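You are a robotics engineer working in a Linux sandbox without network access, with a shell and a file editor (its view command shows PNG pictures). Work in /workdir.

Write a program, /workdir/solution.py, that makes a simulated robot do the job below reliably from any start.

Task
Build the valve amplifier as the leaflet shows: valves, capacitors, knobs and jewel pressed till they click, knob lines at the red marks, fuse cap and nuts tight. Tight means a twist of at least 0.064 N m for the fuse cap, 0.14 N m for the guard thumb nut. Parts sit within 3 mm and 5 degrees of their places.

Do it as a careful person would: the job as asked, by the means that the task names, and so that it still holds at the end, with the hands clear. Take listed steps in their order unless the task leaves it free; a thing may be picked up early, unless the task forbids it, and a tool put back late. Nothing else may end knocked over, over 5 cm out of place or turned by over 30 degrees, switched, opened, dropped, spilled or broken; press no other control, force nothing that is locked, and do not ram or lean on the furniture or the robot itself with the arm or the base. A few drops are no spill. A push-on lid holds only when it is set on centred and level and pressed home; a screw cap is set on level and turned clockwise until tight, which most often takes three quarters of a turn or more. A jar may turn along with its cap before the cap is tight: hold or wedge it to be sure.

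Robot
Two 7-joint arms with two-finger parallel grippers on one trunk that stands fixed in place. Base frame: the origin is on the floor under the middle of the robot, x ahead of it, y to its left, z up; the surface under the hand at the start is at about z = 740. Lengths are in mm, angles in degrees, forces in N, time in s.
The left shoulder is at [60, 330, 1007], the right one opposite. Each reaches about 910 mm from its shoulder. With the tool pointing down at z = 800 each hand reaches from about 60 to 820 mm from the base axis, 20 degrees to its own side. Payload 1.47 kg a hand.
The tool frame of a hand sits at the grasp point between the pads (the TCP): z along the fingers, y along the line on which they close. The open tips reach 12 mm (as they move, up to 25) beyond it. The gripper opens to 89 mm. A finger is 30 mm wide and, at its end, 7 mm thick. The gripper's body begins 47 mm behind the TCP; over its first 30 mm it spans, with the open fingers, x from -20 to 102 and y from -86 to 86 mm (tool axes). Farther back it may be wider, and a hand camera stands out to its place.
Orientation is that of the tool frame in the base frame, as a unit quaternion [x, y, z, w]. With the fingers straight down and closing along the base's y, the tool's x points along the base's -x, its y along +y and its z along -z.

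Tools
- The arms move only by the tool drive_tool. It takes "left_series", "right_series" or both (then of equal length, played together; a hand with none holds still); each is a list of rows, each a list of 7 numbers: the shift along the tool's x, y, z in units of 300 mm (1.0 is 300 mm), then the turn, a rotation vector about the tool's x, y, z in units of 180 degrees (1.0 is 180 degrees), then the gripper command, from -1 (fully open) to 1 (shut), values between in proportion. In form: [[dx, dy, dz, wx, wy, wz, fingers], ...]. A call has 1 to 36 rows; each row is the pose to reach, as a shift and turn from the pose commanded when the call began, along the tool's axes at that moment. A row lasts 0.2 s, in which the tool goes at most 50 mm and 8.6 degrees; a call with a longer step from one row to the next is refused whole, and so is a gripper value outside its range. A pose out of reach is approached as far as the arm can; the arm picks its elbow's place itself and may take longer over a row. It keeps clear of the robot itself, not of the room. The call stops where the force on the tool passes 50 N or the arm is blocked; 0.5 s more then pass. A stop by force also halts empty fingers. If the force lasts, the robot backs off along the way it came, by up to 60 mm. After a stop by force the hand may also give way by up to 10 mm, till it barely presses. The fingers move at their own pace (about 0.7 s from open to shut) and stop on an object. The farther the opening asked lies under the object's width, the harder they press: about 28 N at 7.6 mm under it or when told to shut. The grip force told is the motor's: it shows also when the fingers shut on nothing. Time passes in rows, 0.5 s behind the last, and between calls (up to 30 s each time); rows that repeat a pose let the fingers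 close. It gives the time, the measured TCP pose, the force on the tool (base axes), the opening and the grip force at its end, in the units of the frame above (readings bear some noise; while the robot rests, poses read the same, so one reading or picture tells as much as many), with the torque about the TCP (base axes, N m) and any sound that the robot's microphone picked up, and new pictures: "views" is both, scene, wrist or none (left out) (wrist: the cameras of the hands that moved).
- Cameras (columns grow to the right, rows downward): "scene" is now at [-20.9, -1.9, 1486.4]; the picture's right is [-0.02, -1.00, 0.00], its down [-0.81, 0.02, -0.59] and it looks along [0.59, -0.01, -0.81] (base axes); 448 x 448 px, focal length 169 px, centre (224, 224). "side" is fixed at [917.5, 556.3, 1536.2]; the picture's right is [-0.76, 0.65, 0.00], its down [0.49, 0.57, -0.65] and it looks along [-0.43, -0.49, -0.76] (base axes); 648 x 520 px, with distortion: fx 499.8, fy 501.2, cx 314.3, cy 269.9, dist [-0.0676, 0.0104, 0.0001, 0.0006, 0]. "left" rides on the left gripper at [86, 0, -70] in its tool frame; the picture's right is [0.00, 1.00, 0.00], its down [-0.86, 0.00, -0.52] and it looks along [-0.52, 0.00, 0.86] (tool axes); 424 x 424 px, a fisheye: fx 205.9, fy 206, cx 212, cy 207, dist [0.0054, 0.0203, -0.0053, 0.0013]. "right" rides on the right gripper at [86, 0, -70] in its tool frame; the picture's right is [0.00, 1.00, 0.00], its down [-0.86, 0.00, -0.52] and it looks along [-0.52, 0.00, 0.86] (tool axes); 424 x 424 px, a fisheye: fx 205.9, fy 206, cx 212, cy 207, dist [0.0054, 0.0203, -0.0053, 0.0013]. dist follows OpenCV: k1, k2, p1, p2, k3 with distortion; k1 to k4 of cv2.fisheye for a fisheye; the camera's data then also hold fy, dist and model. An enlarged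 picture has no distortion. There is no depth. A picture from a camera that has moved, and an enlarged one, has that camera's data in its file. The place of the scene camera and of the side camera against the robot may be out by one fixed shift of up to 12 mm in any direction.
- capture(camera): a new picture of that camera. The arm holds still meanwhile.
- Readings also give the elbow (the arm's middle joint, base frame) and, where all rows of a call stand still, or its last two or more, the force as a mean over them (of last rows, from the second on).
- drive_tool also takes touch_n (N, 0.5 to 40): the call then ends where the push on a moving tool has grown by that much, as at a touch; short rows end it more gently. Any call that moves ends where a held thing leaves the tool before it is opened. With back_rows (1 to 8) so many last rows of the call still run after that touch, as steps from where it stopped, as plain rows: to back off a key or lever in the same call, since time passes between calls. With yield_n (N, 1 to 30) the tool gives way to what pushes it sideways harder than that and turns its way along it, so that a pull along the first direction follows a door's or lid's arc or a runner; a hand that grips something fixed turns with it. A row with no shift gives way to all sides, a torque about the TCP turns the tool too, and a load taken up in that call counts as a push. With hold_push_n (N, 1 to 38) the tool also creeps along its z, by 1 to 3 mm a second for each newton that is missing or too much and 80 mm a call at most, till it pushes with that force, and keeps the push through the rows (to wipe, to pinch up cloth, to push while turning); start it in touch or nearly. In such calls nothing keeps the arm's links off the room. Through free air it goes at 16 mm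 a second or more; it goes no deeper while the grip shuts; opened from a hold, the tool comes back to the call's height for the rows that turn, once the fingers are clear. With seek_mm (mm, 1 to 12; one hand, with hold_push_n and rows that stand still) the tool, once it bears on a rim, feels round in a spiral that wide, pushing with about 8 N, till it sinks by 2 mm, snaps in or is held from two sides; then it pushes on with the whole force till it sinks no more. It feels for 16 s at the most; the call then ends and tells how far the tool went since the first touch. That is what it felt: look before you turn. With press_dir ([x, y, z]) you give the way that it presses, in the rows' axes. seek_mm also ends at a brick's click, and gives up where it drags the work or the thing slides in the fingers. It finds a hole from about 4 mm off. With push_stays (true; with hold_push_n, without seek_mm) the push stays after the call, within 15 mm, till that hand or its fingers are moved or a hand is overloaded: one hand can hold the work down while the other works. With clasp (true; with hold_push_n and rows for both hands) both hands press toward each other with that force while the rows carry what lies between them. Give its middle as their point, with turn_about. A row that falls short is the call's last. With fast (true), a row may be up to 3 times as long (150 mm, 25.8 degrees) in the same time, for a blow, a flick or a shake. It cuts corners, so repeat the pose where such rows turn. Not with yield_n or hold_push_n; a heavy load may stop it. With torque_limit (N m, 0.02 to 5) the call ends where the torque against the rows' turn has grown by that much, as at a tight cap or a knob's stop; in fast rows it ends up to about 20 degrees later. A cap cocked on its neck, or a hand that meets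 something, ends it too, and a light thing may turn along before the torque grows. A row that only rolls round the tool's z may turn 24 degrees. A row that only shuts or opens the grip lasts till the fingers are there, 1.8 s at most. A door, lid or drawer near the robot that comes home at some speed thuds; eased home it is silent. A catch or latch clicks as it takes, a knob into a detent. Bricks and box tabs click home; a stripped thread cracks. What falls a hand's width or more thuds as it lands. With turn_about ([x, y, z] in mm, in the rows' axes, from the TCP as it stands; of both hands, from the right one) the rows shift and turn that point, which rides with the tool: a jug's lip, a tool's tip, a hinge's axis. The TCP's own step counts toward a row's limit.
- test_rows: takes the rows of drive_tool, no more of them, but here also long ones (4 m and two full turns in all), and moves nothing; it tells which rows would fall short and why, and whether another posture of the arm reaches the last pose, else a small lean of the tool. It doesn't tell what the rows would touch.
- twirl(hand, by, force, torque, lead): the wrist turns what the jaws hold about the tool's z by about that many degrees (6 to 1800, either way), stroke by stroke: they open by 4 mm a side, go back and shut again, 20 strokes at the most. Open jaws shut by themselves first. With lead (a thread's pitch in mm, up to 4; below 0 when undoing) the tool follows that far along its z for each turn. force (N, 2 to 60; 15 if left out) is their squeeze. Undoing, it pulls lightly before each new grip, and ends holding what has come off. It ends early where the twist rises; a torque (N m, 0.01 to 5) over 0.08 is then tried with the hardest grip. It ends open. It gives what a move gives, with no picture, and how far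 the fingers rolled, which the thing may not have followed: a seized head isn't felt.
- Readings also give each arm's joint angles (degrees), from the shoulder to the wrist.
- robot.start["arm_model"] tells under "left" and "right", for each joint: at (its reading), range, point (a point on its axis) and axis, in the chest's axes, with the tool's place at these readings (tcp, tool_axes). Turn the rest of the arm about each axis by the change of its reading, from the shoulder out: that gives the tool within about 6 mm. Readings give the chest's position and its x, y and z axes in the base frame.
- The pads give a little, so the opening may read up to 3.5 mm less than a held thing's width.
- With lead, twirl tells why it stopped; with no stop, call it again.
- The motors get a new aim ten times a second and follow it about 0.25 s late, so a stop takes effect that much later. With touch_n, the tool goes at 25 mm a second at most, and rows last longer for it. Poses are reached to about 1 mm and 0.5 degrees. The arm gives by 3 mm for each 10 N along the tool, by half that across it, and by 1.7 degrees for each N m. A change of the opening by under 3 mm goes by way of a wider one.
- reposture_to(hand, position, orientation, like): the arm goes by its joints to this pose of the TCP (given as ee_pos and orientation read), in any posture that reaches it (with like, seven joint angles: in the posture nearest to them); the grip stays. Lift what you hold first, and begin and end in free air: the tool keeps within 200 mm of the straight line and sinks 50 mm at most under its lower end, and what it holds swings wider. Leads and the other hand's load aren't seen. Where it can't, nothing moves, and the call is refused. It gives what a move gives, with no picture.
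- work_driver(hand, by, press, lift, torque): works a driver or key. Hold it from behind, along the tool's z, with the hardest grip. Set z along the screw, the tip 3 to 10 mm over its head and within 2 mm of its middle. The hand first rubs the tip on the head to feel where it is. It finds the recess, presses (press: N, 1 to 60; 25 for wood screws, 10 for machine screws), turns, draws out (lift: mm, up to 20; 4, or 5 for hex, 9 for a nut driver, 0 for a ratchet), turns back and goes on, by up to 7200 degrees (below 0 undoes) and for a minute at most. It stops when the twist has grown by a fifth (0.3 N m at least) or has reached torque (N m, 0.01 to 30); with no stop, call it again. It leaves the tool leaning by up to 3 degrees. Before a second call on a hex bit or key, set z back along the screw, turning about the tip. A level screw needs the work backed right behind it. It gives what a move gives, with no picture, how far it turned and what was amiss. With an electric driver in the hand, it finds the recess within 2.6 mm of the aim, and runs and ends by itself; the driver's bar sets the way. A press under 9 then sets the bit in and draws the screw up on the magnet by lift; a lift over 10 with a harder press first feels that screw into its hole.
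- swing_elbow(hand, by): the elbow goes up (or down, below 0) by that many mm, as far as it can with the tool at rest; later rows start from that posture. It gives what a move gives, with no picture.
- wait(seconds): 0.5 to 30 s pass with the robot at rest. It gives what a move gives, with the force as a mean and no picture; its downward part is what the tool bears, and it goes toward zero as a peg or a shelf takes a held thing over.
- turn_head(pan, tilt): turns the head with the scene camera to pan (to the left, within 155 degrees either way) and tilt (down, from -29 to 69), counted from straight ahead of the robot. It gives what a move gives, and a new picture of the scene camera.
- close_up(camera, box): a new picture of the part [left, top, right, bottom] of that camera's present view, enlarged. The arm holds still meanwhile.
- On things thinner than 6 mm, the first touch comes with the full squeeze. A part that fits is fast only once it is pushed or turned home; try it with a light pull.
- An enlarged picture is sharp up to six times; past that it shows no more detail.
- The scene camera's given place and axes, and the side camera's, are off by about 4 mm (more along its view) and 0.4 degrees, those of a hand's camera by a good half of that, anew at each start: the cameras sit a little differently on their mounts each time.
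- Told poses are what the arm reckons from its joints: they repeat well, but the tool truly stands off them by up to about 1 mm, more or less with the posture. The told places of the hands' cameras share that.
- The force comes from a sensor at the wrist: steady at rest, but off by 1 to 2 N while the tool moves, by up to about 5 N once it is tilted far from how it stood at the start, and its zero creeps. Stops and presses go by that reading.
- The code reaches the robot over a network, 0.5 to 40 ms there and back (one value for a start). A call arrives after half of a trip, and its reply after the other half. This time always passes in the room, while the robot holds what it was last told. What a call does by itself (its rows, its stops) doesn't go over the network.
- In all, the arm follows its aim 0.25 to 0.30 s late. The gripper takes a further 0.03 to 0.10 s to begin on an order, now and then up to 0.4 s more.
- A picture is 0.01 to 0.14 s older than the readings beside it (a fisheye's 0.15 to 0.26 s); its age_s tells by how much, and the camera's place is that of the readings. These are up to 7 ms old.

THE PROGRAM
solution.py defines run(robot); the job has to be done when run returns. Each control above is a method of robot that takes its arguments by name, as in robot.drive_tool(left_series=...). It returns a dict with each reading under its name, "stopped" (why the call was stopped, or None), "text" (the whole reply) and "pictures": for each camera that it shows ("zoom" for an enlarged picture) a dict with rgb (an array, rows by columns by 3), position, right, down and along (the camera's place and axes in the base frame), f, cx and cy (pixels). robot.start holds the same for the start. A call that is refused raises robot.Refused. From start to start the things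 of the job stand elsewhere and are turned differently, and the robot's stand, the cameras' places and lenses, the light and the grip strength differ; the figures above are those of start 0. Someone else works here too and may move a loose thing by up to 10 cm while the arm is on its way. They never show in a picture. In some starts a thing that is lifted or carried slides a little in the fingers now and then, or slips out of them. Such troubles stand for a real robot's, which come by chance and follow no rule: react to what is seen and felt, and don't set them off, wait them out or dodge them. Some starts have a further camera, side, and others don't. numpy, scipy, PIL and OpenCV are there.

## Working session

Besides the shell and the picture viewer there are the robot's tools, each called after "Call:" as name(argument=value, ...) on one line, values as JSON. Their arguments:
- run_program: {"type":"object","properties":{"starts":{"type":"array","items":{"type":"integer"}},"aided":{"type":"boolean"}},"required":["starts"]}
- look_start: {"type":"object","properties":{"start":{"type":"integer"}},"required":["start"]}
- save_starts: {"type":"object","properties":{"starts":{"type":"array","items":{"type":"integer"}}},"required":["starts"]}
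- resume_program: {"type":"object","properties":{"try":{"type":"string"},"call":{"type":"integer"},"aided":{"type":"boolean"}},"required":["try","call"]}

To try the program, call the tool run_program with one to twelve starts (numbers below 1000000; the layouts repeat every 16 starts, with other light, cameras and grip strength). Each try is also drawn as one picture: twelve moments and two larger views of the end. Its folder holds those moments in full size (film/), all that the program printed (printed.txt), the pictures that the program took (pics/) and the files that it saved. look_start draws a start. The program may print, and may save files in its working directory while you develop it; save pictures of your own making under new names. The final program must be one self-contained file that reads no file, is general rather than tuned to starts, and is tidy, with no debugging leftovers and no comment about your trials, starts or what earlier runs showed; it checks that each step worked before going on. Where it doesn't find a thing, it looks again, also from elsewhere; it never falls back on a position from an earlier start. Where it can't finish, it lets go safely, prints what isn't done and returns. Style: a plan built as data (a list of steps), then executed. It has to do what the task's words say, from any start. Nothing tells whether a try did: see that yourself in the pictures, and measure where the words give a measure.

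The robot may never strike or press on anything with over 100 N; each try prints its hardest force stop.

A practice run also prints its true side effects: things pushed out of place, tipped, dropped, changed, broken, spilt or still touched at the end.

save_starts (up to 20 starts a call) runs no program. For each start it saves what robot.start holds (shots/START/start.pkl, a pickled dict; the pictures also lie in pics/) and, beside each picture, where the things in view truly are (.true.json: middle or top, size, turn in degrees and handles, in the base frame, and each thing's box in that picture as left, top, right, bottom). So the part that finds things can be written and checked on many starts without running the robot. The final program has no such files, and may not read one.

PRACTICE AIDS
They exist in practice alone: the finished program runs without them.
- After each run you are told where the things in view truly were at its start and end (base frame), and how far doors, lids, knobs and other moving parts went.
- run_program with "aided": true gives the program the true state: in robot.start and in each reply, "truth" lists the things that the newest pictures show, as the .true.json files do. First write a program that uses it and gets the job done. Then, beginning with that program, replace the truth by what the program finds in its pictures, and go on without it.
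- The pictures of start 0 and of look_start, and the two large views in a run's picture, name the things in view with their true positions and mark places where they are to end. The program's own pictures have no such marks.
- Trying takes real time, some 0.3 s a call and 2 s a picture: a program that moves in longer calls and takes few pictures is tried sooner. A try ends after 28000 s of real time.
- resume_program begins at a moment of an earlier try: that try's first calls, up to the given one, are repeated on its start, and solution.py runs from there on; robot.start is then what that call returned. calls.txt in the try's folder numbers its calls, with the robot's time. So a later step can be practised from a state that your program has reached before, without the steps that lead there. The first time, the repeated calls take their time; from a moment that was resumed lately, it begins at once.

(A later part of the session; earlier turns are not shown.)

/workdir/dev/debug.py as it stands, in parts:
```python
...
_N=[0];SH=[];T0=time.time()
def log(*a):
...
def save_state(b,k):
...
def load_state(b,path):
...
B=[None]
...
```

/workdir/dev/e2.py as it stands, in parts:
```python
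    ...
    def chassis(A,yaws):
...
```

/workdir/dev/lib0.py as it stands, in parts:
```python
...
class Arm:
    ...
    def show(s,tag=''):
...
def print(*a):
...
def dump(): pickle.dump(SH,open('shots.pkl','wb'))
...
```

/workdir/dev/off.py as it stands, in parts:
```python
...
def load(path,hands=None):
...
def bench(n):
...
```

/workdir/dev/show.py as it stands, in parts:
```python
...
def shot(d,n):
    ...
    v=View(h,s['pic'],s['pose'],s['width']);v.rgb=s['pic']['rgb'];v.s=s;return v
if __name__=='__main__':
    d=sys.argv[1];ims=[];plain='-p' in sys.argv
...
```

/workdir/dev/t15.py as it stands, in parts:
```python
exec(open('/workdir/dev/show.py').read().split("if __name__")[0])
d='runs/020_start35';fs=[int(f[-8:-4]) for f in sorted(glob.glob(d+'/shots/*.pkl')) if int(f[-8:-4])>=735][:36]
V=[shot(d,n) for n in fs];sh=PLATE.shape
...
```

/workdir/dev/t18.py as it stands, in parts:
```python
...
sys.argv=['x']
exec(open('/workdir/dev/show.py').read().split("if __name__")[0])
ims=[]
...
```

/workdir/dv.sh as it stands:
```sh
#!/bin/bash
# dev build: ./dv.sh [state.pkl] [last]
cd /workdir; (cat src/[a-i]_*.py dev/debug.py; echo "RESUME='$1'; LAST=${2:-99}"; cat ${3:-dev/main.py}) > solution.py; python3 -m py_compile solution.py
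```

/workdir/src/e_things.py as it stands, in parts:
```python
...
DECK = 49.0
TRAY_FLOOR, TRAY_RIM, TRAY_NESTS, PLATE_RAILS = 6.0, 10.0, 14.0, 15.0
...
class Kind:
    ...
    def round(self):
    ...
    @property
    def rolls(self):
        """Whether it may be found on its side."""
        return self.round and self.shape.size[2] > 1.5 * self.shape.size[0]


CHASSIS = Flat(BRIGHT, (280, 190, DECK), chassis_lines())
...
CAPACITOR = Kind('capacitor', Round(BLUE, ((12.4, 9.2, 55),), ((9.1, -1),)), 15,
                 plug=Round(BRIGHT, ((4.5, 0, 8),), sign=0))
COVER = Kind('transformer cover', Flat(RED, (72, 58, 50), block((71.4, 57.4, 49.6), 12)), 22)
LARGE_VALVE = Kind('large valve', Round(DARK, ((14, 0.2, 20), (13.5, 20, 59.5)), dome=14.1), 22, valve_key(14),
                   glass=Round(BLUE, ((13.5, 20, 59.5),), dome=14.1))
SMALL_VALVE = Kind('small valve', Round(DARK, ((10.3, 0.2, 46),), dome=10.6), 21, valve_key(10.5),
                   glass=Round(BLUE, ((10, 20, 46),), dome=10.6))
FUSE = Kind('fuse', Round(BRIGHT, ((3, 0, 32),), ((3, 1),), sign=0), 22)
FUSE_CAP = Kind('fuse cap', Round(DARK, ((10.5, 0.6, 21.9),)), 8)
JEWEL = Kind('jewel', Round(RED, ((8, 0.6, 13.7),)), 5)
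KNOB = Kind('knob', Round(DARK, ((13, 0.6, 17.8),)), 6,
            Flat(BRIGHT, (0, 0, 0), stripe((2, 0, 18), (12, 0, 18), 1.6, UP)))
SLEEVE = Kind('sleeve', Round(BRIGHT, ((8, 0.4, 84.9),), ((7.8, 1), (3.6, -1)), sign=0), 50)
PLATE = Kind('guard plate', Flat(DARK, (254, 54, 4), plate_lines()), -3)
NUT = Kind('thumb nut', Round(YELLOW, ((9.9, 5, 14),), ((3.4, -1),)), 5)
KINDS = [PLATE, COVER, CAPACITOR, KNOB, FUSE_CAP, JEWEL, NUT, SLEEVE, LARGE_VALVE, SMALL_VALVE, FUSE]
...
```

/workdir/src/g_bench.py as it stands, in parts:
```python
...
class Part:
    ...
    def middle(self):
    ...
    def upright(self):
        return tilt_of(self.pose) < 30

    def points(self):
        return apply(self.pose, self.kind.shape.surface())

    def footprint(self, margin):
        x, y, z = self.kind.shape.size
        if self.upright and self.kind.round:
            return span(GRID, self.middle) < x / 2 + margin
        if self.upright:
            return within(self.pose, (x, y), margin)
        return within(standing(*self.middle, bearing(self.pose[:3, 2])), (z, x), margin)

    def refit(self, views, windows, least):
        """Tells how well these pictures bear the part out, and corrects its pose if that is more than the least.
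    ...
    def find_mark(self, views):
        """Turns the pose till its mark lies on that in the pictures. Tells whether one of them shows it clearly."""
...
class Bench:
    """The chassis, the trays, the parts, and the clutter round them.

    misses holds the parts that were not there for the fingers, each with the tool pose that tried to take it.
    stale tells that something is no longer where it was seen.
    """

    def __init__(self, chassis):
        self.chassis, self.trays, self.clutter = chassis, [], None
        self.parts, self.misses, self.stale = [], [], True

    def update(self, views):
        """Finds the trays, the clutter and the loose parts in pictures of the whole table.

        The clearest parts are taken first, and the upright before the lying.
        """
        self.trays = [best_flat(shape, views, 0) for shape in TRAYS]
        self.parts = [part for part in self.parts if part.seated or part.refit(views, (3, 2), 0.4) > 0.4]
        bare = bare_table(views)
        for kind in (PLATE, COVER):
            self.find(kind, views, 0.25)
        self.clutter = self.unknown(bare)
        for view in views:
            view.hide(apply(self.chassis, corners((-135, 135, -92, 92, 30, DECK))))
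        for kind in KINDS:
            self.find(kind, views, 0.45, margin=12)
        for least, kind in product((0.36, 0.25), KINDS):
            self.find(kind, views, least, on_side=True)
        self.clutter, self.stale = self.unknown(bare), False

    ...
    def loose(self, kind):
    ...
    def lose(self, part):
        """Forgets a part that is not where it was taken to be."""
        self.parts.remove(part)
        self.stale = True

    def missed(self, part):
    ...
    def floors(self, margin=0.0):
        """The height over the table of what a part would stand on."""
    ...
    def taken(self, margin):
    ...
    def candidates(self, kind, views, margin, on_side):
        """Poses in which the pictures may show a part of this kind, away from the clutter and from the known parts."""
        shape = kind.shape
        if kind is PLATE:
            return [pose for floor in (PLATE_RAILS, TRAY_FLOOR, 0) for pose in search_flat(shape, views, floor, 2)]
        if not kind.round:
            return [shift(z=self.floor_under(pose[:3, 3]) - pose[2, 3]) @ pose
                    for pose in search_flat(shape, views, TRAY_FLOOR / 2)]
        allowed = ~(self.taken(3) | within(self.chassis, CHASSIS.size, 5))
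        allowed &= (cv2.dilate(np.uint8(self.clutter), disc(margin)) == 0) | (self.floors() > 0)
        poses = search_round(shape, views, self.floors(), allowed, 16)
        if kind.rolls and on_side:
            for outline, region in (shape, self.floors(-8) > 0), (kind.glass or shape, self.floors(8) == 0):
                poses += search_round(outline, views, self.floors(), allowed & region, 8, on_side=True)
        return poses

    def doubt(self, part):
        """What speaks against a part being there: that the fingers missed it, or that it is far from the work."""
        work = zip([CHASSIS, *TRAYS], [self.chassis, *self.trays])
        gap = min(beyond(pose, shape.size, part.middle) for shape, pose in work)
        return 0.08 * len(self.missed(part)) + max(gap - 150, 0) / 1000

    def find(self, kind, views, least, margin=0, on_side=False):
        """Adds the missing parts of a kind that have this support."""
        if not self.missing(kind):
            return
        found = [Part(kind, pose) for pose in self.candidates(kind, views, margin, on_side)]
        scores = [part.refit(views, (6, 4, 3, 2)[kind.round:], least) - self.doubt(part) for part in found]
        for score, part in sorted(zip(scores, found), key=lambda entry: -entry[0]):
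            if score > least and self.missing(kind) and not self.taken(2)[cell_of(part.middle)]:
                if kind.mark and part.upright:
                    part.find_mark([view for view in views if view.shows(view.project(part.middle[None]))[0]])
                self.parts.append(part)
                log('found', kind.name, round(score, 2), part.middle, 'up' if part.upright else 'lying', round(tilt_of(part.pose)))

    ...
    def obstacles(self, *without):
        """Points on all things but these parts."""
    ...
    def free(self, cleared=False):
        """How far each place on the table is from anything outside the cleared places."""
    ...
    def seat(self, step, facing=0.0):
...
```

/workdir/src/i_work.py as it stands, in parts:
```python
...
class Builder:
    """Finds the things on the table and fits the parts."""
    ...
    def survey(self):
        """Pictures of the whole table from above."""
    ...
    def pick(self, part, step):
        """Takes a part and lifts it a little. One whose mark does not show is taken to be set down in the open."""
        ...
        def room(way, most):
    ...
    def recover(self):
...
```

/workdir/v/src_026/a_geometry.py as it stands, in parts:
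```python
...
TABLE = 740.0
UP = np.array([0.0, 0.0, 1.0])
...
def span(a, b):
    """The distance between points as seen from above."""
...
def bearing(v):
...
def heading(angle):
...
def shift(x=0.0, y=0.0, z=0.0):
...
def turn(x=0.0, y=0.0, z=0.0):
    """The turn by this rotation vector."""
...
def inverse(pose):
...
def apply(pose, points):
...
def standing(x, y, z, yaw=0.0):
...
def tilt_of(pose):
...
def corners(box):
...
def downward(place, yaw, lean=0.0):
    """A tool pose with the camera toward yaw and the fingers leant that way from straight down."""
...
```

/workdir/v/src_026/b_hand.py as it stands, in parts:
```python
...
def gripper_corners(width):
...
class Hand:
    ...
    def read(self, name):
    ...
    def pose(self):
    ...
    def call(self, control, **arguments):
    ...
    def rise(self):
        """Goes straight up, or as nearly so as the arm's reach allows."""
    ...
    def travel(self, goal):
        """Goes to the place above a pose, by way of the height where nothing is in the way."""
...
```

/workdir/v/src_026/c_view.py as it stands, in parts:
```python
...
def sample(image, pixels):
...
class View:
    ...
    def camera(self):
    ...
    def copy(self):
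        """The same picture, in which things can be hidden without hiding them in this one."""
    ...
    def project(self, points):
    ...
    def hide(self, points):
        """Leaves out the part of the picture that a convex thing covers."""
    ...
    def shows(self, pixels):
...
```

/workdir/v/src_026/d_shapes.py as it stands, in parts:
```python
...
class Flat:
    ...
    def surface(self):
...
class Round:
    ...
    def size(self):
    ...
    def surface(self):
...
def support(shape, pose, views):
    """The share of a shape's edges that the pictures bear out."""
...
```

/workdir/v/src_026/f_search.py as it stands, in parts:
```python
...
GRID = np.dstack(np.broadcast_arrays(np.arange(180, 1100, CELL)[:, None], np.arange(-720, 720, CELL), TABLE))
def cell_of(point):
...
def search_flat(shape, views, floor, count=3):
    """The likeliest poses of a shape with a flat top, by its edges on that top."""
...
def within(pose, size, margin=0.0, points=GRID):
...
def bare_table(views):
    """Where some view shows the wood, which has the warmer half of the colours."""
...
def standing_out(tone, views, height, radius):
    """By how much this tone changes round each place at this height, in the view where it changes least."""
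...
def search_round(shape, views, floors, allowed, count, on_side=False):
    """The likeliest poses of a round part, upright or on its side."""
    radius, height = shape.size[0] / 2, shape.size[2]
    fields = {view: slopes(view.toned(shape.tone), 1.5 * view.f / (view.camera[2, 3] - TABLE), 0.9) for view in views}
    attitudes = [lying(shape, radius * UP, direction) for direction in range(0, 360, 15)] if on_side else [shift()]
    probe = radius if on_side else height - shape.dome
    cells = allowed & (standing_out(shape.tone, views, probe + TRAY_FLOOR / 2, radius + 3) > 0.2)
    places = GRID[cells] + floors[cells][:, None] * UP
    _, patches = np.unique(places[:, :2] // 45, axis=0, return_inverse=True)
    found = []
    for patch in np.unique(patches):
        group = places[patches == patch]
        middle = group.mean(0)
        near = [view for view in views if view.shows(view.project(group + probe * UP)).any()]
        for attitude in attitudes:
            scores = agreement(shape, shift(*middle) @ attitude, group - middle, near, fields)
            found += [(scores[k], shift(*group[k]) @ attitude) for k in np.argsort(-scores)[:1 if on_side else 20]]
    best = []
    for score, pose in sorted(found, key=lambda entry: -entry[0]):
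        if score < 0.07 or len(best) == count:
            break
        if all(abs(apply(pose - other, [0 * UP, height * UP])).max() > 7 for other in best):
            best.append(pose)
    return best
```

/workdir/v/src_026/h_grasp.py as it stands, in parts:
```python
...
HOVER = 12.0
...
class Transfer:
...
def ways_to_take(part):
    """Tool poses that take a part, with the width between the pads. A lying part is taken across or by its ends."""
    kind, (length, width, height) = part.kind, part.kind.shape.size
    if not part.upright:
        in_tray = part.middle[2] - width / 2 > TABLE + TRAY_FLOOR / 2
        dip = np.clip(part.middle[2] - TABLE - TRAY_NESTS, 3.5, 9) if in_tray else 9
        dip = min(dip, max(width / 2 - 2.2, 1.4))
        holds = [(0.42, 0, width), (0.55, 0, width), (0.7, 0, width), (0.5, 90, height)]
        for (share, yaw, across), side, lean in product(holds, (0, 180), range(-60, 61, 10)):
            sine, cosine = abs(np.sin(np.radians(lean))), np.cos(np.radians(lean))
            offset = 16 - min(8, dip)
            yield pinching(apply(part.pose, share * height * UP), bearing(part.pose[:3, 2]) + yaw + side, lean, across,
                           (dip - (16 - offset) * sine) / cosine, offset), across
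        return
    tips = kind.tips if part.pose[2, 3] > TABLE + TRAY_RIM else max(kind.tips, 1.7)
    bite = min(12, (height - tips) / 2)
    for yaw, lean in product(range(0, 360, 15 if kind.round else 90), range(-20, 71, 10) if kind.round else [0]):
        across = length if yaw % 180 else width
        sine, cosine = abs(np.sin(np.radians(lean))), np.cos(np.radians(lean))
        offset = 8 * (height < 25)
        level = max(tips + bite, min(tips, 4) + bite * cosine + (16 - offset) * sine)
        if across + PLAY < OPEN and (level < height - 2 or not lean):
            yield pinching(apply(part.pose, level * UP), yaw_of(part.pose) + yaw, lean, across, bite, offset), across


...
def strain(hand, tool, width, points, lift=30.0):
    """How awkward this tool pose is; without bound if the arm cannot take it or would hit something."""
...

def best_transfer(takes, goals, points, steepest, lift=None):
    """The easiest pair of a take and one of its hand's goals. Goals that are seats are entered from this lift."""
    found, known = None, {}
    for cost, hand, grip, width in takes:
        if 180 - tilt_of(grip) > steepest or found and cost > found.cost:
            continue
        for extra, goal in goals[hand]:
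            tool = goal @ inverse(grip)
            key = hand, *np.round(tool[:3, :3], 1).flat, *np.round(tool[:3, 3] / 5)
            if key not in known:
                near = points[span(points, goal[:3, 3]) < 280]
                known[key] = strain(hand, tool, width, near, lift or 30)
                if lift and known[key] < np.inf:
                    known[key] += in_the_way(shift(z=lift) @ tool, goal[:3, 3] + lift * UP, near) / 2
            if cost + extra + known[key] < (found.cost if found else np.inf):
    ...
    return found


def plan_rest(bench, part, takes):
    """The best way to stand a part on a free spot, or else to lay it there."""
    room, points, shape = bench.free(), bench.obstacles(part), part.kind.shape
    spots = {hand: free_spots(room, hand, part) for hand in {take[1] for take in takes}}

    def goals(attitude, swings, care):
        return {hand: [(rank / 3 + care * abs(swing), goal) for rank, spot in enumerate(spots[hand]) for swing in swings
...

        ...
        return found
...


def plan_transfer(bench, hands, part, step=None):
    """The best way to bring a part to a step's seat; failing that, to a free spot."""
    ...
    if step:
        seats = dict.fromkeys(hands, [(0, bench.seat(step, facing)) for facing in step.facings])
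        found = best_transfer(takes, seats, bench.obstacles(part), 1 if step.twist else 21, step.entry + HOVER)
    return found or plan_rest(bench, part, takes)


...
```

View /workdir/v/show.png

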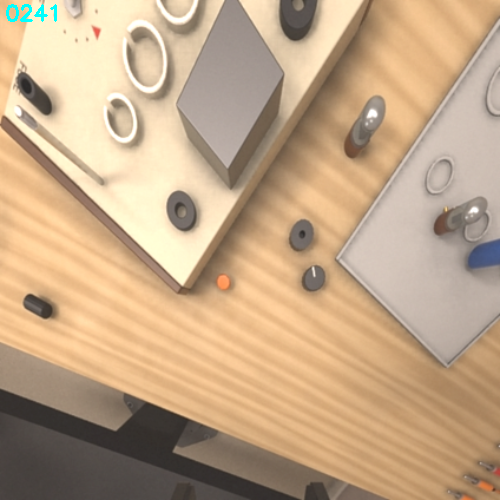

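```bash
cd /workdir && cp -r src v/src_028 && python3 - <<'E'
def sub(f,a,b):
    s=open(f).read();assert s.count(a)==1,(f,a,s.count(a));open(f,'w').write(s.replace(a,b))
g='src/g_bench.py'
sub(g,'''        return tilt_of(self.pose) < 30

''','''        return tilt_of(self.pose) < 30

    @property
    def lying(self):
        return 30 <= tilt_of(self.pose) < 150

''')
sub(g,'''        if self.upright and self.kind.round:
            return span(GRID, self.middle) < x / 2 + margin
        if self.upright:
            return within(self.pose, (x, y), margin)
        return within(standing(*self.middle, bearing(self.pose[:3, 2])), (z, x), margin)
''','''        if self.lying:
            return within(standing(*self.middle, bearing(self.pose[:3, 2])), (z, x), margin)
        return span(GRID, self.middle) < x / 2 + margin if self.kind.round else within(self.pose, (x, y), margin)
''')
h='src/h_grasp.py'
sub(h,'''        in_tray = part.middle[2] - width / 2 > TABLE + TRAY_FLOOR / 2
        dip = np.clip(part.middle[2] - TABLE - TRAY_NESTS, 3.5, 9) if in_tray else 9
        dip = min(dip, max(width / 2 - 2.2, 1.4))
        holds = [(0.42, 0, width), (0.55, 0, width), (0.7, 0, width), (0.5, 90, height)]
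''','''        if part.lying:
            half, holds = width / 2, [(0.42, 0, width), (0.55, 0, width), (0.7, 0, width), (0.5, 90, height)]
        else:
            half, holds = height / 2, [(0.5, yaw, width) for yaw in range(0, 180, 15)]
        raised = part.middle[2] - half > TABLE + TRAY_FLOOR / 2
        dip = np.clip(part.middle[2] - TABLE - TRAY_NESTS, 3.5, 9) if raised and kind.tall else 9
        dip = min(dip, max(half - 2.2, 1.4))
''')
sub(h,'''def best_transfer(takes, goals, points, steepest, lift=None):
    """The easiest pair of a take and one of its hand's goals. Goals that are seats are entered from this lift."""
''','''def best_transfer(takes, goals, points, steepest, lift=None, fall=0.0):
    """The easiest pair of a take and one of its goals.

    Seats are entered from this lift. Elsewhere the part may fall this far where the fingers touch the table first.
    """
''')
sub(h,"in goals[hand]:","in goals(hand, grip):")
sub(h,'''                known[key] = strain(hand, tool, width, near, lift or 30)
''','''                drop = np.clip(TABLE + 2 - apply(tool, gripper_corners(width))[:, 2].min(), 0, fall)
                known[key] = strain(hand, shift(z=drop) @ tool, width, near, lift or 30) + drop
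''')
s=open(h).read();a=s.index('    def goals(attitude');b=s.index('def plan_transfer')
s=s[:a]+'''    def places(hand, attitude, swings, care):
        return [(rank / 3 + care * abs(swing), goal) for rank, spot in enumerate(spots[hand]) for swing in swings
                for goal in [standing(*spot, bearing(hand.shoulder - spot) + swing) @ attitude]
                if room[cell_of(apply(goal, corners(box)))].min() > 6]

    def on_foot(hand, _):
        return upright[hand]

    def on_side(hand, grip):
        for quarter in (0,) if part.lying else (-90, 90):
            laid = Part(part.kind, part.pose @ inverse(grip) @ turn(y=quarter) @ grip)
            attitude = inverse(standing(*laid.middle - width / 2 * UP, bearing(laid.pose[:3, 2]))) @ laid.pose
            yield from places(hand, attitude, range(-90, 91, 30) if part.lying else range(0, 360, 45), 0.1 * part.lying)

    upright = {hand: places(hand, np.eye(4), range(0, 360, 30), 0) for hand in spots}
    found = best_transfer(takes, on_foot, points, 62, fall=fall)
    return found if found or part.upright else best_transfer(takes, on_side, points, 180, fall=fall)


'''+s[b:]
open(h,'w').write(s)
sub(h,'''    room, points, shape = bench.free(), bench.obstacles(part), part.kind.shape
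''','''    room, points, (length, width, height) = bench.free(), bench.obstacles(part), part.kind.shape.size
    box, fall = (-length / 2, length / 2, -width / 2, width / 2, 0, height), 0 if part.kind.tall else 12
''')
sub(h,'''        seats = dict.fromkeys(hands, [(0, bench.seat(step, facing)) for facing in step.facings])
        found = best_transfer(takes, seats, bench.obstacles(part), 1 if step.twist else 21, step.entry + HOVER)
''','''        seats, steepest = [(0, bench.seat(step, facing)) for facing in step.facings], 1 if step.twist else 21
        found = best_transfer(takes, lambda *_: seats, bench.obstacles(part), steepest, step.entry + HOVER)
''')
e='src/e_things.py'
sub(e,'''    def rolls(self):
        """Whether it may be found on its side."""
        return self.round and self.shape.size[2] > 1.5 * self.shape.size[0]''','''    def tall(self):
        """Whether it falls over easily."""
        return self.shape.size[2] > 1.5 * self.shape.size[0]''')
sub(g,"if kind.rolls and on_side","if kind.tall and on_side")
E
cat > dev/auto.py <<'E'
def auto_state(robot):
    import glob
    for f in sorted(glob.glob('/workdir/runs/*/state*.pkl'))[::-1]:
        n=pickle.load(open(f,'rb'))['n']
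        for l in open(os.path.dirname(f)+'/calls.txt'):
            w=l.split()
            if w and w[0]==str(n) and abs(float(w[1])-robot.start['clock'])<0.06: log('state',f);return f
E
head -3 runs/029_start42/calls.txt; tail -2 runs/029_start42/calls.txt; for s in 38 39 40 41 43 44 45; do echo $s $(grep STATE runs/021_start$s/log.txt | awk '{printf "%s:%s ", $2,$4}'); done
```

```text
1 3.4 s reposture_to
2 4.3 s drive_tool
3 7.4 s reposture_to
240 295.8 s drive_tool
241 295.8 s close_up
38 0:110 1:166 2:203 3:240 4:281 5:320 6:406 7:445 8:482 9:559 10:595 11:632 12:672 13:712 14:751 15:788 16:897 98:1048 99:1048
39 0:110 1:160 2:240 3:275 4:315 5:403 6:442 7:482 8:517 9:595 10:632 11:773 12:811 13:849 14:889 15:925 16:1182 98:1388 99:1388
40 0:110 1:144 2:178 3:214 4:256 5:296 6:336 7:375 8:411 9:485 10:523 11:561 12:599 13:639 14:678 15:714 16:857 98:965 99:965
41 0:110 1:144 2:179 3:215 4:356 5:393 6:431 7:469 8:503 9:573 10:613 11:651 12:689 13:730 14:765 15:909 16:1039 98:1172 99:1172
43 0:110 1:164 2:199 3:235 4:277 5:341 6:405 7:445 8:479 9:555 10:593 11:631 12:669 13:710 14:748 15:870 16:983 98:1087 99:1173
44 0:110 1:219 2:301 3:336 4:377 5:417 6:501 7:540 8:576 9:656 10:693 11:731 12:769 13:810 14:939 15:975 16:1135 98:1309 99:1309
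45 0:110 1:209 2:245 3:281 4:322 5:362 6:425 7:490 8:522 9:601 10:638 11:676 12:714 13:757 14:795 15:831 16:951 98:1064 99:1064
```

```bash
cd /workdir && python3 - <<'E'
def sub(f,a,b):
    s=open(f).read();assert s.count(a)==1,(f,a,s.count(a));open(f,'w').write(s.replace(a,b))
h='src/h_grasp.py'
sub(h,"if raised and kind.tall else 9","if raised else 9")
sub(h,'''    room, points, (length, width, height) = bench.free(), bench.obstacles(part), part.kind.shape.size
    box, fall = (-length / 2, length / 2, -width / 2, width / 2, 0, height), 0 if part.kind.tall else 12
''','''    room, points, surface = bench.free(), bench.obstacles(part), part.kind.shape.surface()
    radius, fall = part.kind.shape.size[0] / 2, 0 if part.kind.tall else 12
''')
sub(h,"apply(goal, corners(box))","apply(goal, surface)")
sub(h,"laid.middle - width / 2 * UP","laid.middle - radius * UP")
E
cat dev/auto.py - > dev/m_drop.py <<'E'
def run(robot):
    b=B[0]=Builder(robot);rng=np.random.default_rng(int(robot.start['clock']*10))
    try:
        k=load_state(b,auto_state(robot));bench=b.bench
        kinds=[CAPACITOR,SMALL_VALVE,LARGE_VALVE,KNOB,NUT,JEWEL] if k<3 else [SMALL_VALVE,LARGE_VALVE,FUSE_CAP,KNOB,SLEEVE,NUT] if k<7 else [FUSE,FUSE_CAP,JEWEL,KNOB,SLEEVE,NUT]
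        deck=set(rng.permutation(6)[:3])
        for n,kind in enumerate(kinds):
            part=bench.loose(kind)[0]
            try:
                t=b.pick(part,None);h=t.hand;h.rise()
                spot=apply(bench.chassis,(rng.uniform(-90,90),rng.uniform(-60,40),0)) if n in deck else t.goal[:3,3]
                way=heading(rng.uniform(0,360))*rng.uniform(15,30)
                start=downward((0,0,1000),bearing(spot-h.shoulder),0 if kind.tall and rng.random()<.5 else rng.uniform(25,45))
                start=shift(*(spot-(start@h.grip)[:3,3]-6.5*way)*(1,1,0))@start
                h.travel(shift(z=-100)@start);p0=h.pose;h.load=None;bench.parts.remove(part)
                rows=[]
                for i in range(1,8):
                    s=inverse(p0)@shift(*way*i)@p0
                    rows.append([*(s[:3,3]/300).tolist(),0,0,0,1.0 if i<3 else -0.2])
                h.opening=53;h.call('drive_tool',**{h.side+'_series':rows})
                log('DROP',kind.name,n in deck,spot)
            except Trouble as e:
                log('TROUBLE',e);b.recover()
        bench.stale=True;bench.upset=True
        save_state(b,k);log('SURVEY',_N[0]);b.survey()
    except Exception:
        log(traceback.format_exc());print(traceback.format_exc()[-300:])
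E
./dv.sh "" 15 dev/m_drop.py
```

```text
(no output)
```

Call:
resume_program(try="021_start40", call=375, aided=true)

```text
start 40: the program ran to its end; ended at 702 s after 171 calls; force stops 0; side effects: none; picture: runs/030_start40/film.png
truly, at the start (base frame, mm): amplifier chassis middle [495.0, 30.0, 815.0], turned -161.0 degrees; guard plate middle [700.0, 335.0, 757.0], turned -90.0 degrees; transformer cover middle [612.0, 381.0, 771.0], turned 166.0 degrees; fuse middle [542.0, 250.0, 762.0], turned -90.0 degrees; spacer sleeve middle [620.0, 310.0, 788.0], turned -90.0 degrees; spacer sleeve middle [620.0, 250.0, 788.0], turned -90.0 degrees; fuse cap middle [400.0, 268.0, 751.0], turned 1.0 degrees; guard thumb nut middle [330.0, 369.0, 747.0], turned -51.0 degrees; guard thumb nut middle [482.0, 328.0, 747.0], turned 118.0 degrees; large valve middle [767.0, -288.0, 776.0], turned -28.0 degrees; small valve middle [621.0, -181.0, 773.0], turned 59.0 degrees; capacitor middle [579.0, -329.0, 773.0], turned 36.0 degrees; pointer knob middle [536.0, -192.0, 755.0], turned -149.0 degrees; large valve middle [691.0, -279.0, 782.0], turned -130.0 degrees; small valve middle [630.0, -304.0, 773.0], turned -71.0 degrees; capacitor middle [725.0, -362.0, 773.0], turned -74.0 degrees
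truly, at the end (base frame, mm): amplifier chassis middle [495.0, 30.0, 815.0], turned -161.0 degrees; guard plate middle [700.0, 335.0, 757.0], turned -90.0 degrees; transformer cover middle [515.0, -27.0, 814.0], turned 19.0 degrees; fuse middle [422.0, 566.0, 743.0], turned -175.0 degrees; spacer sleeve middle [620.0, 310.0, 788.0], turned -90.0 degrees; spacer sleeve middle [261.0, 101.0, 747.0], turned -38.0 degrees; fuse cap middle [-148.0, 157.0, 56.0], turned -100.0 degrees; guard thumb nut middle [330.0, 369.0, 747.0], turned -51.0 degrees; guard thumb nut middle [573.0, 167.0, 750.0], turned 146.0 degrees; large valve middle [469.0, 37.0, 825.0], turned -160.0 degrees; small valve middle [551.0, 64.0, 817.0], turned -163.0 degrees; capacitor middle [588.0, -2.0, 819.0], turned 56.0 degrees; pointer knob middle [475.0, 169.0, 749.0], turned 78.0 degrees; large valve middle [511.0, 50.0, 826.0], turned -158.0 degrees; small valve middle [430.0, 23.0, 817.0], turned -159.0 degrees; capacitor middle [441.0, -52.0, 819.0], turned -145.0 degrees
```

Call:
resume_program(try="021_start43", call=277, aided=true)

```text
start 43: the program ran to its end; ended at 564 s after 161 calls; force stops 0; side effects: va spacer on the floor; picture: runs/031_start43/film.png
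truly, at the start (base frame, mm): amplifier chassis middle [668.0, 100.0, 815.0], turned 174.0 degrees; guard plate middle [848.0, 380.0, 757.0], turned -88.0 degrees; transformer cover middle [743.0, 459.0, 771.0], turned -115.0 degrees; fuse middle [694.0, 289.0, 762.0], turned -88.0 degrees; spacer sleeve middle [769.0, 352.0, 788.0], turned -88.0 degrees; spacer sleeve middle [771.0, 292.0, 788.0], turned -88.0 degrees; fuse cap middle [721.0, 317.0, 757.0], turned -85.0 degrees; guard thumb nut middle [559.0, 538.0, 747.0], turned -39.0 degrees; guard thumb nut middle [574.0, 484.0, 747.0], turned 41.0 degrees; large valve middle [829.0, -147.0, 782.0], turned -68.0 degrees; small valve middle [734.0, -118.0, 773.0], turned -122.0 degrees; capacitor middle [751.0, -265.0, 773.0], turned -48.0 degrees; pointer knob middle [663.0, -123.0, 755.0], turned -98.0 degrees; large valve middle [914.0, -163.0, 776.0], turned -180.0 degrees; small valve middle [753.0, -216.0, 773.0], turned -38.0 degrees; capacitor middle [838.0, -262.0, 773.0], turned -30.0 degrees
truly, at the end (base frame, mm): amplifier chassis middle [565.0, 38.0, 815.0], turned 160.0 degrees; guard plate middle [848.0, 380.0, 757.0], turned -88.0 degrees; transformer cover middle [544.0, -19.0, 814.0], turned 160.0 degrees; fuse middle [693.0, 289.0, 762.0], turned -88.0 degrees; spacer sleeve middle [140.0, 292.0, 7.0], turned -113.0 degrees; spacer sleeve middle [771.0, 292.0, 788.0], turned -88.0 degrees; fuse cap middle [588.0, 71.0, 800.0], turned -108.0 degrees; guard thumb nut middle [500.0, 296.0, 750.0], turned 165.0 degrees; guard thumb nut middle [574.0, 484.0, 747.0], turned 41.0 degrees; large valve middle [827.0, -149.0, 782.0], turned -67.0 degrees; small valve middle [629.0, 29.0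, 817.0], turned 161.0 degrees; capacitor middle [617.0, -46.0, 818.0], turned -111.0 degrees; pointer knob middle [661.0, -127.0, 755.0], turned -97.0 degrees; large valve middle [914.0, -163.0, 776.0], turned -180.0 degrees; small valve middle [518.0, 32.0, 816.0], turned 71.0 degrees; capacitor middle [471.0, 8.0, 818.0], turned -18.0 degrees
```

Call:
resume_program(try="021_start41", call=144, aided=true)

```text
start 41: the program ran to its end; ended at 382 s after 175 calls; force stops 0; side effects: none; picture: runs/032_start41/film.png
truly, at the start (base frame, mm): amplifier chassis middle [425.0, -34.0, 815.0], turned -135.0 degrees; guard plate middle [650.0, 285.0, 757.0], turned -90.0 degrees; transformer cover middle [663.0, 93.0, 765.0], turned 83.0 degrees; fuse middle [492.0, 200.0, 762.0], turned -90.0 degrees; spacer sleeve middle [570.0, 260.0, 788.0], turned -90.0 degrees; spacer sleeve middle [570.0, 200.0, 788.0], turned -90.0 degrees; fuse cap middle [466.0, 299.0, 757.0], turned 17.0 degrees; guard thumb nut middle [452.0, 475.0, 747.0], turned -143.0 degrees; guard thumb nut middle [357.0, 335.0, 747.0], turned 158.0 degrees; large valve middle [686.0, -134.0, 776.0], turned -112.0 degrees; small valve middle [588.0, -238.0, 773.0], turned 62.0 degrees; capacitor middle [593.0, -427.0, 773.0], turned 26.0 degrees; pointer knob middle [534.0, -246.0, 755.0], turned -68.0 degrees; large valve middle [793.0, -341.0, 776.0], turned -36.0 degrees; small valve middle [590.0, -351.0, 773.0], turned -105.0 degrees; capacitor middle [775.0, -431.0, 767.0], turned -55.0 degrees
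truly, at the end (base frame, mm): amplifier chassis middle [425.0, -34.0, 815.0], turned -135.0 degrees; guard plate middle [650.0, 285.0, 757.0], turned -90.0 degrees; transformer cover middle [663.0, 93.0, 765.0], turned 83.0 degrees; fuse middle [492.0, 200.0, 762.0], turned -90.0 degrees; spacer sleeve middle [570.0, 260.0, 788.0], turned -90.0 degrees; spacer sleeve middle [570.0, 200.0, 788.0], turned -90.0 degrees; fuse cap middle [466.0, 299.0, 757.0], turned 17.0 degrees; guard thumb nut middle [452.0, 475.0, 747.0], turned -143.0 degrees; guard thumb nut middle [489.0, 126.0, 750.0], turned 63.0 degrees; large valve middle [425.0, -215.0, 754.0], turned 168.0 degrees; small valve middle [588.0, -239.0, 773.0], turned 62.0 degrees; capacitor middle [522.0, -21.0, 818.0], turned 127.0 degrees; pointer knob middle [534.0, -247.0, 755.0], turned -68.0 degrees; large valve middle [793.0, -341.0, 776.0], turned -36.0 degrees; small valve middle [330.0, 79.0, 752.0], turned -35.0 degrees; capacitor middle [539.0, -148.0, 753.0], turned -65.0 degrees
```

```bash
cd /workdir && grep -E 'DROP|TROUBLE|SURVEY' runs/03[0-2]*/log.txt | cut -c6-120; cat > dev/t23.py <<'E'
exec(open('/workdir/dev/show.py').read().split("if __name__")[0])
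def survey(d):
    n=int([l for l in open(d+'/log.txt') if l.startswith('SURVEY')][0].split()[1])
    return [shot(d,f[-8:-4]) for f in sorted(glob.glob(d+'/shots/*.pkl')) if int(f[-8:-4])>n][:36]
def mosaic(V,z,box,s=1.5):
    X,Y=np.meshgrid(np.arange(box[1],box[0],-1/s),np.arange(box[3],box[2],-1/s),indexing='ij');P=np.dstack([X,Y,X*0+z])
    best=np.full(X.shape,1e9);out=np.zeros(X.shape+(3,),np.uint8)
    for v in V:
        U=v.project(P);ok=v.shows(U);dist=span(P,v.camera[:3,3]);m=ok&(dist<best)
        out[m]=sample(v.rgb,U)[m];best[m]=dist[m]
    return np.clip(out[:,:,::-1]*1.2,0,255).astype(np.uint8)
if __name__=='__main__':
    cv2.imwrite('v/show.png',np.vstack([mosaic(survey(d),770,(230,730,-400,600),1.1) for d in sys.argv[1:]]))
E
python3 dev/t23.py runs/030_start40 runs/031_start43 runs/032_start41
```

```text
030_start40/log.txt:DROP fuse False [456. 600. 740.]
030_start40/log.txt:DROP fuse cap False [456. 600. 740.]
030_start40/log.txt:DROP jewel True [421.57  53.36 740.  ]
030_start40/log.txt:DROP knob True [484.66  85.12 740.  ]
030_start40/log.txt:DROP sleeve True [499.71  94.35 740.  ]
030_start40/log.txt:DROP thumb nut False [411. 198. 740.]
030_start40/log.txt:SURVEY 470
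031_start43/log.txt:DROP small valve True [556.76  38.1  740.  ]
031_start43/log.txt:TROUBLE the large valve is out of reach
031_start43/log.txt:DROP fuse cap True [554.89  12.76 740.  ]
031_start43/log.txt:DROP knob False [ 504. -150.  740.]
031_start43/log.txt:DROP sleeve False [534. 249. 740.]
031_start43/log.txt:DROP thumb nut False [534. 249. 740.]
031_start43/log.txt:SURVEY 362
032_start41/log.txt:DROP capacitor False [ 588. -129.  740.]
032_start41/log.txt:DROP small valve True [385.31  -4.59 740.  ]
032_start41/log.txt:DROP large valve False [ 588. -129.  740.]
032_start41/log.txt:DROP knob False [ 594. -126.  740.]
032_start41/log.txt:DROP thumb nut True [475.62  14.23 740.  ]
032_start41/log.txt:DROP jewel True [429.39  11.63 740.  ]
032_start41/log.txt:SURVEY 245
```

View /workdir/v/show.png

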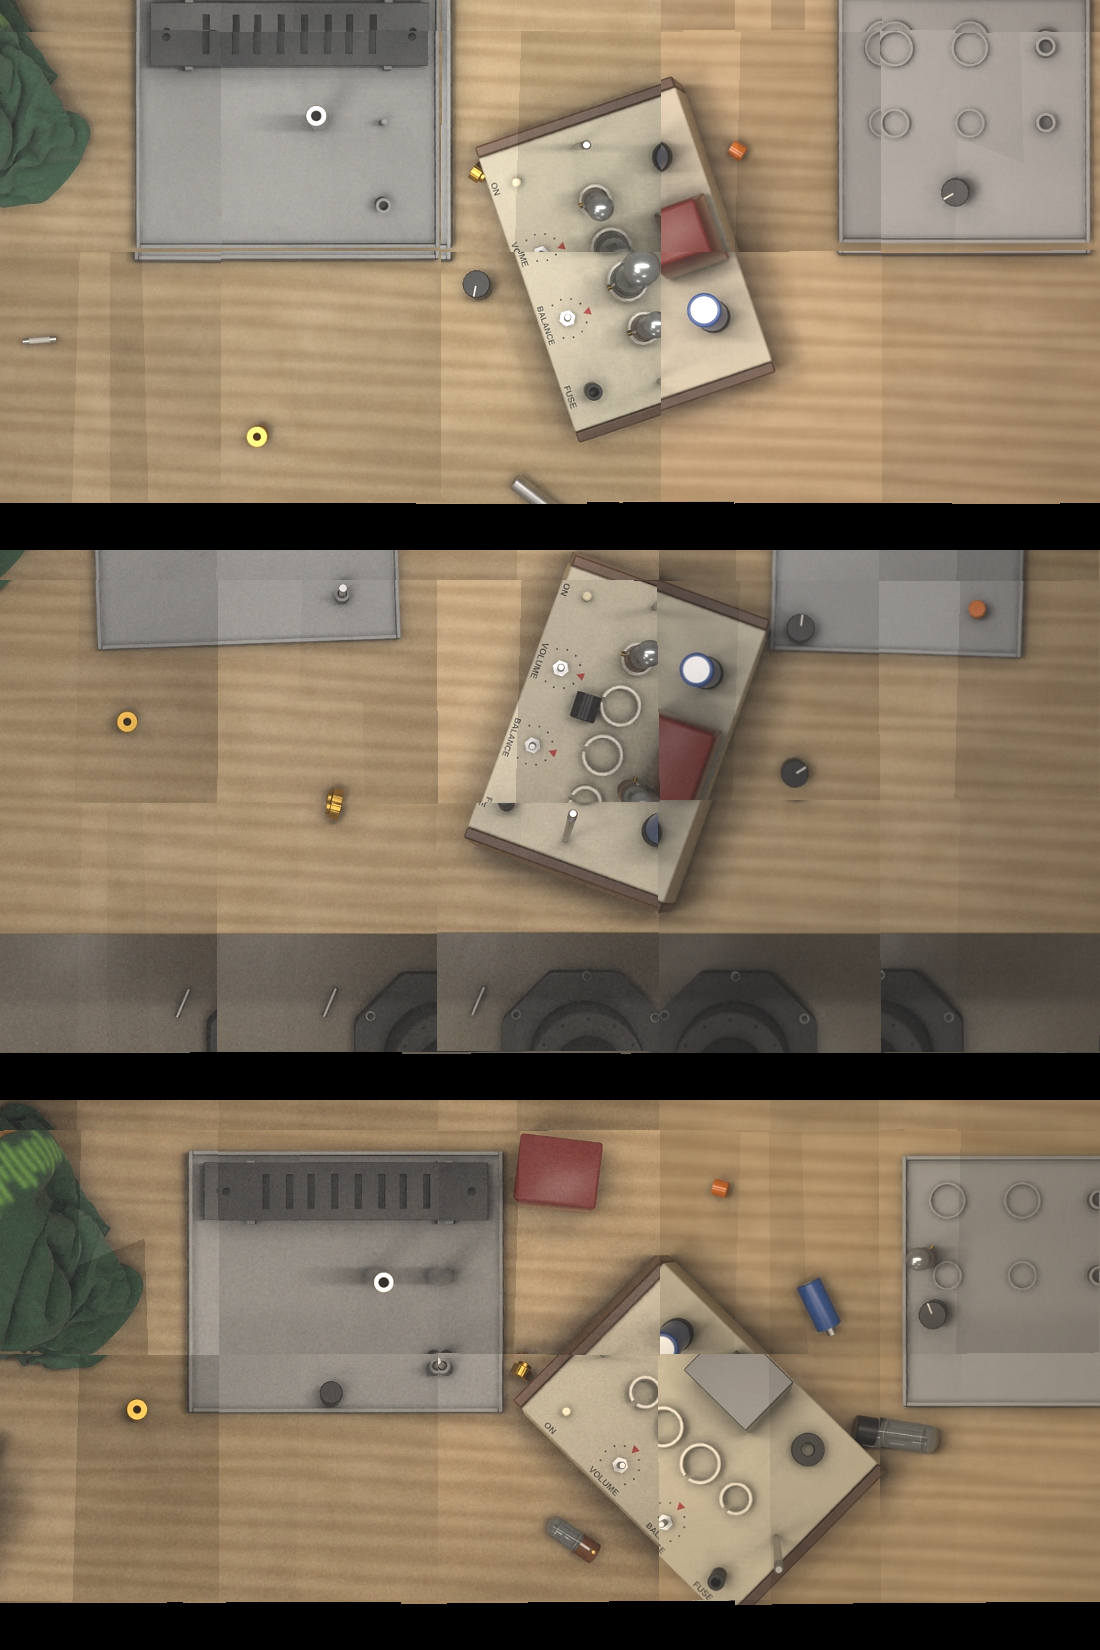

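```bash
cd /workdir && python3 - <<'E'
def sub(f,a,b):
    s=open(f).read();assert s.count(a)==1,(f,a,s.count(a));open(f,'w').write(s.replace(a,b))
g='src/g_bench.py'
sub(g,'''    stale tells that something is no longer where it was seen.
''','''    stale tells that something is no longer where it was seen, and upset that something may have fallen.
''')
sub(g,"self.parts, self.misses, self.stale = [], [], True","self.parts, self.misses, self.stale, self.upset = [], [], True, False")
sub(g,'''        bare = bare_table(views)
        for kind in (PLATE, COVER):
            self.find(kind, views, 0.25)
''','''        bare, deck = bare_table(views), [view.copy() for view in views if self.upset]
        for view, part in product(deck, self.parts):
            view.hide(part.points())
        for kind in (PLATE, COVER):
            self.find(kind, views, 0.25, deck=deck)
''')
sub(g,"self.find(kind, views, least, on_side=True)","self.find(kind, views, least, on_side=True, deck=deck)")
sub(g,'''        self.parts.remove(part)
        self.stale = True
''','''        self.parts.remove(part)
        self.stale = self.upset = True
''')
sub(g,"if kind.tall and on_side:","if on_side and (kind.tall or self.upset):")
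sub(g,'''    def doubt(self''','''    def candidates_on_deck(self, kind, views):
        """Poses in which the pictures may show a part of this kind that has fallen on the chassis."""
        if not kind.round:
            return [pose for pose in search_flat(kind.shape, views, DECK)
                    if within(self.chassis, CHASSIS.size, 0, pose[:3, 3])]
        allowed = within(self.chassis, CHASSIS.size) & ~self.taken(3)
        return [pose for on_side in (False, True)
                for pose in search_round(kind.shape, views, DECK * allowed, allowed, 8, on_side)]

    def doubt(self''')
sub(g,'''on_side=False):
        """Adds the missing parts of a kind that have this support."""''','''on_side=False, deck=()):
        """Adds the missing parts of a kind that have this support. deck holds the pictures to search the deck in."""''')
sub(g,'''        found = [Part(kind, pose) for pose in self.candidates(kind, views, margin, on_side)]
        scores = [part.refit(views, (6, 4, 3, 2)[kind.round:], least) - self.doubt(part) for part in found]
        for score, part in sorted(zip(scores, found), key=lambda entry: -entry[0]):
''','''        found = [(Part(kind, pose), views) for pose in self.candidates(kind, views, margin, on_side)]
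        found += [(Part(kind, pose), deck) for pose in self.candidates_on_deck(kind, deck)] if deck else []
        scored = [(part.refit(seen, (6, 4, 3, 2)[kind.round:], least) - self.doubt(part), part, seen)
                  for part, seen in found]
        log('cands', kind.name, least, *[f'{s:.2f}{p.middle.round().astype(int)}{tilt_of(p.pose):.0f}' for s, p, _ in sorted(scored, key=lambda e: -e[0])[:4]])
        for score, part, seen in sorted(scored, key=lambda entry: -entry[0]):
''')
sub(g,"part.find_mark([view for view in views if","part.find_mark([view for view in seen if")
sub('src/f_search.py',"    cells = allowed & (standing_out(shape.tone, views, probe + TRAY_FLOOR / 2, radius + 3) > 0.2)\n",
"    level = floors.max() - TRAY_FLOOR / 2\n    cells = allowed & (standing_out(shape.tone, views, level + probe, radius + 3) > 0.2)\n")
E
cat > dev/t24.py <<'E'
exec(open('/workdir/dev/t23.py').read().split("if __name__")[0])
def state(d):
    s=pickle.load(open(sorted(glob.glob(d+'/state*.pkl'))[0],'rb'));b=Bench(None);b.__dict__.update(s['bench']);b.parts=[Part(KINDS[k],p,se) for k,p,se in s['bench']['parts']];return b
if __name__=='__main__':
  for d in sys.argv[1:]:
    V=survey(d);b=state(d);t=time.time();LOG.clear();b.update(V);print(d,round(time.time()-t),'s')
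    for l in LOG:
        if l.startswith('found') or l.startswith('cands') and '0.45' not in l.split()[2:4]: print('  ',l)
    pickle.dump([(KINDS.index(p.kind),p.pose,p.seated) for p in b.parts],open('v/parts_'+d[5:8]+'.pkl','wb'))
E
python3 dev/t24.py runs/030_start40 runs/031_start43 runs/032_start41
```

```text
Traceback (most recent call last):
  File "/workdir/dev/t24.py", line 1, in <module>
    exec(open('/workdir/dev/t23.py').read().split("if __name__")[0])
    ~~~~^^^^^^^^^^^^^^^^^^^^^^^^^^^^^^^^^^^^^^^^^^^^^^^^^^^^^^^^^^^^
  File "<string>", line 1
    exec(open('/workdir/dev/show.py').read().split("
                                                   ^
SyntaxError: unterminated string literal (detected at line 1)
```

```bash
cd /workdir && sed -i 's/split("if __name__")/split("\\nif __name__")/' dev/t23.py dev/t24.py && python3 dev/t24.py runs/030_start40 runs/031_start43 runs/032_start41
```

```text
runs/030_start40 135 s
   found knob 0.85 [474.48 169.42 748.87] up 0
   found fuse cap 0.47 [593.3  -68.96 750.96] up 0
   found fuse 0.53 [420.9  556.57 755.98] up 0
   cands jewel 0.36 0.59[572 168 748]90 0.59[572 168 748]90 0.48[573 168 748]90 0.44[572 169 748]90
   found jewel 0.59 [572.04 168.36 748.03] lying 90
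   cands thumb nut 0.36 0.41[551  65 798]88 0.33[426 564 750]90 0.29[ 405 -591  750]90 0.27[ 600 -591  750]90
   cands sleeve 0.36 0.32[1024  308  763]88 0.30[459 129 782]0 0.30[ 678 -183  754]90 0.28[ 654 -387  754]90
   cands thumb nut 0.25 0.41[551  65 798]88 0.33[432 565 750]90 0.28[ 404 -594  750]90 0.27[ 605 -592  750]90
   found thumb nut 0.33 [431.69 564.58 749.9 ] lying 90
   cands sleeve 0.25 0.32[1024  308  763]88 0.30[462 128 782]0 0.30[ 678 -184  754]90 0.28[ 655 -386  754]90
   found sleeve 0.32 [1023.55  307.78  762.72] lying 88
runs/031_start43 166 s
   found knob 0.83 [ 524.63 -122.88  748.85] up 0
   found large valve 0.73 [ 913.32 -165.12  776.83] up 0
   cands fuse cap 0.36 0.77[588  71 800]90 0.77[588  71 799]90 0.56[516  32 800]0 0.45[588  70 800]90
   found fuse cap 0.77 [588.31  70.51 799.5 ] lying 90
   cands thumb nut 0.36 0.64[500 297 750]90 0.61[500 297 750]90 0.61[500 297 751]94 0.43[500 295 747]0
   found thumb nut 0.64 [499.97 296.87 750.02] lying 90
   cands sleeve 0.36 0.35[600  12 797]90 0.31[900 237 782]0 0.31[546  33 797]90 0.30[918 216 748]90
   cands small valve 0.36 0.71[516  32 817]0 0.48[657 481 756]90 0.47[604  65 799]90 0.45[ 855 -138  756]90
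   found small valve 0.71 [515.78  32.   817.28] up 0
   cands sleeve 0.25 0.35[600  13 797]90 0.31[899 238 782]0 0.31[545  30 797]90 0.30[917 216 748]90
   found sleeve 0.35 [599.66  12.62 797.  ] lying 90
runs/032_start41 179 s
   found jewel 0.58 [653.53 -51.83 746.89] up 0
   cands capacitor 0.36 0.63[ 538 -148  752]90 0.62[ 538 -148  752]90 0.62[ 538 -148  752]90 0.54[ 538 -148  753]91
   found capacitor 0.63 [ 538.36 -147.77  752.41] lying 90
   cands knob 0.36 0.52[321  64 753]90 0.52[321  64 753]90 0.50[ 431 -188  757]96 0.50[ 431 -188  757]96
   found knob 0.52 [320.93  64.17 752.99] lying 90
   cands thumb nut 0.36 0.50[489 126 750]90 0.41[488 131 750]90 0.40[488 131 750]90 0.39[487 125 750]90
   found thumb nut 0.5 [488.98 126.14 749.91] lying 90
   cands large valve 0.36 0.61[ 426 -216  753]90 0.54[ 412 -131  826]0 0.52[ 426 -216  753]88 0.43[ 429 -200  753]90
   found large valve 0.61 [ 426.14 -215.75  753.48] lying 90
   cands small valve 0.36 0.72[329  80 750]90 0.72[329  80 750]90 0.68[329  81 749]95 0.68[329  81 749]95
   found small valve 0.72 [328.76  80.41 749.98] lying 90
```

```bash
cd /workdir && grep -l "update(" dev/*.py; ls dev; cat dev/t1.py | head -30; ls v/bench*.pkl | wc -l
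```

```text
dev/debug.py
dev/e11.py
dev/e9.py
dev/t14.py
dev/t2.py
dev/t24.py
auto.py
ba.py
ba_views.pkl
debug.py
e1.py
e10.py
e11.py
e2.py
e3.py
e4.py
e5.py
e6.py
e7.py
e8.py
e9.py
lib0.py
load.py
m_drop.py
m_rock.py
m_twirl.py
main.py
meas.py
meas2.py
meas3.py
off.py
pics.py
show.py
t1.py
t10.py
t11.py
t12.py
t13.py
t14.py
t15.py
t16.py
t17.py
t18.py
t19.py
t2.py
t20.py
t21.py
t22.py
t23.py
t24.py
t3.py
t4.py
t5.py
t6.py
t7.py
t8.py
t9.py
exec(open('dev/off.py').read())
ims=[]
for n in range(16,32):
    V,T,H=load(f'runs/01[12]_start{n}');t=time.time()
    c=[fit(CHASSIS,p,V,(9,9,0,0,0,3),(8,6,4,3,2)) for p in search_flat(CHASSIS,V,0)];s=[support(CHASSIS,p,V) for p in c]
    p=fit(CHASSIS,c[np.argmax(s)],V,(9,9,0,0,0,3),(5,4,3,2,2),list(H.values()));tr=[t for t in T if 'chassis' in t['name']][0]
    o=f'{n} ch {np.array(s)} {support(CHASSIS,p,V):.2f} {p[:2,3]-tr["centre"][:2]} {wrap(yaw_of(p)-tr["yaw"]):.1f} t={time.time()-t:.1f}'
    for sh,fl,nm in((TRAYS[0],0,None),(TRAYS[1],0,None),(PLATE.shape,15,'guard plate'),(COVER.shape,3,'transformer cover')):
        c=[fit(sh,p,V,(9,9,3 if nm else 0,0,0,3),(8,6,4,3,2)) for p in search_flat(sh,V,fl)];s=[support(sh,p,V) for p in c];p=c[np.argmax(s)]
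        o+=f' | {max(s):.2f} '
        if nm: tr=[t for t in T if nm==t['name']][0];o+=f'{p[:3,3]-tpose(tr)[:3,3]} {(yaw_of(p)-tr["yaw"]+90)%180-90:.1f}'
        else:
            o+=f'{p[:2,3].round()}'
            if n<18:
                X,Y=np.meshgrid(np.arange(-150,150,.5),np.arange(130,-130,-.5));P=apply(p,np.dstack([X,Y,0*X+13]));U=[(v.shows(v.project(P)),sample(v.rgb,v.project(P))) for v in V]
                im=(sum(m[...,None]*i.astype(float) for m,i in U)/np.maximum(sum(m for m,i in U),1)[...,None]*1.3).clip(0,255).astype(np.uint8)[:,:,::-1].copy()
                cv2.rectangle(im,(300-sh.size[0],260-sh.size[1]),(300+sh.size[0],260+sh.size[1]),(0,255,0));ims.append(im)
    print(o)
mont(ims,'v/a.png',2)
16
```

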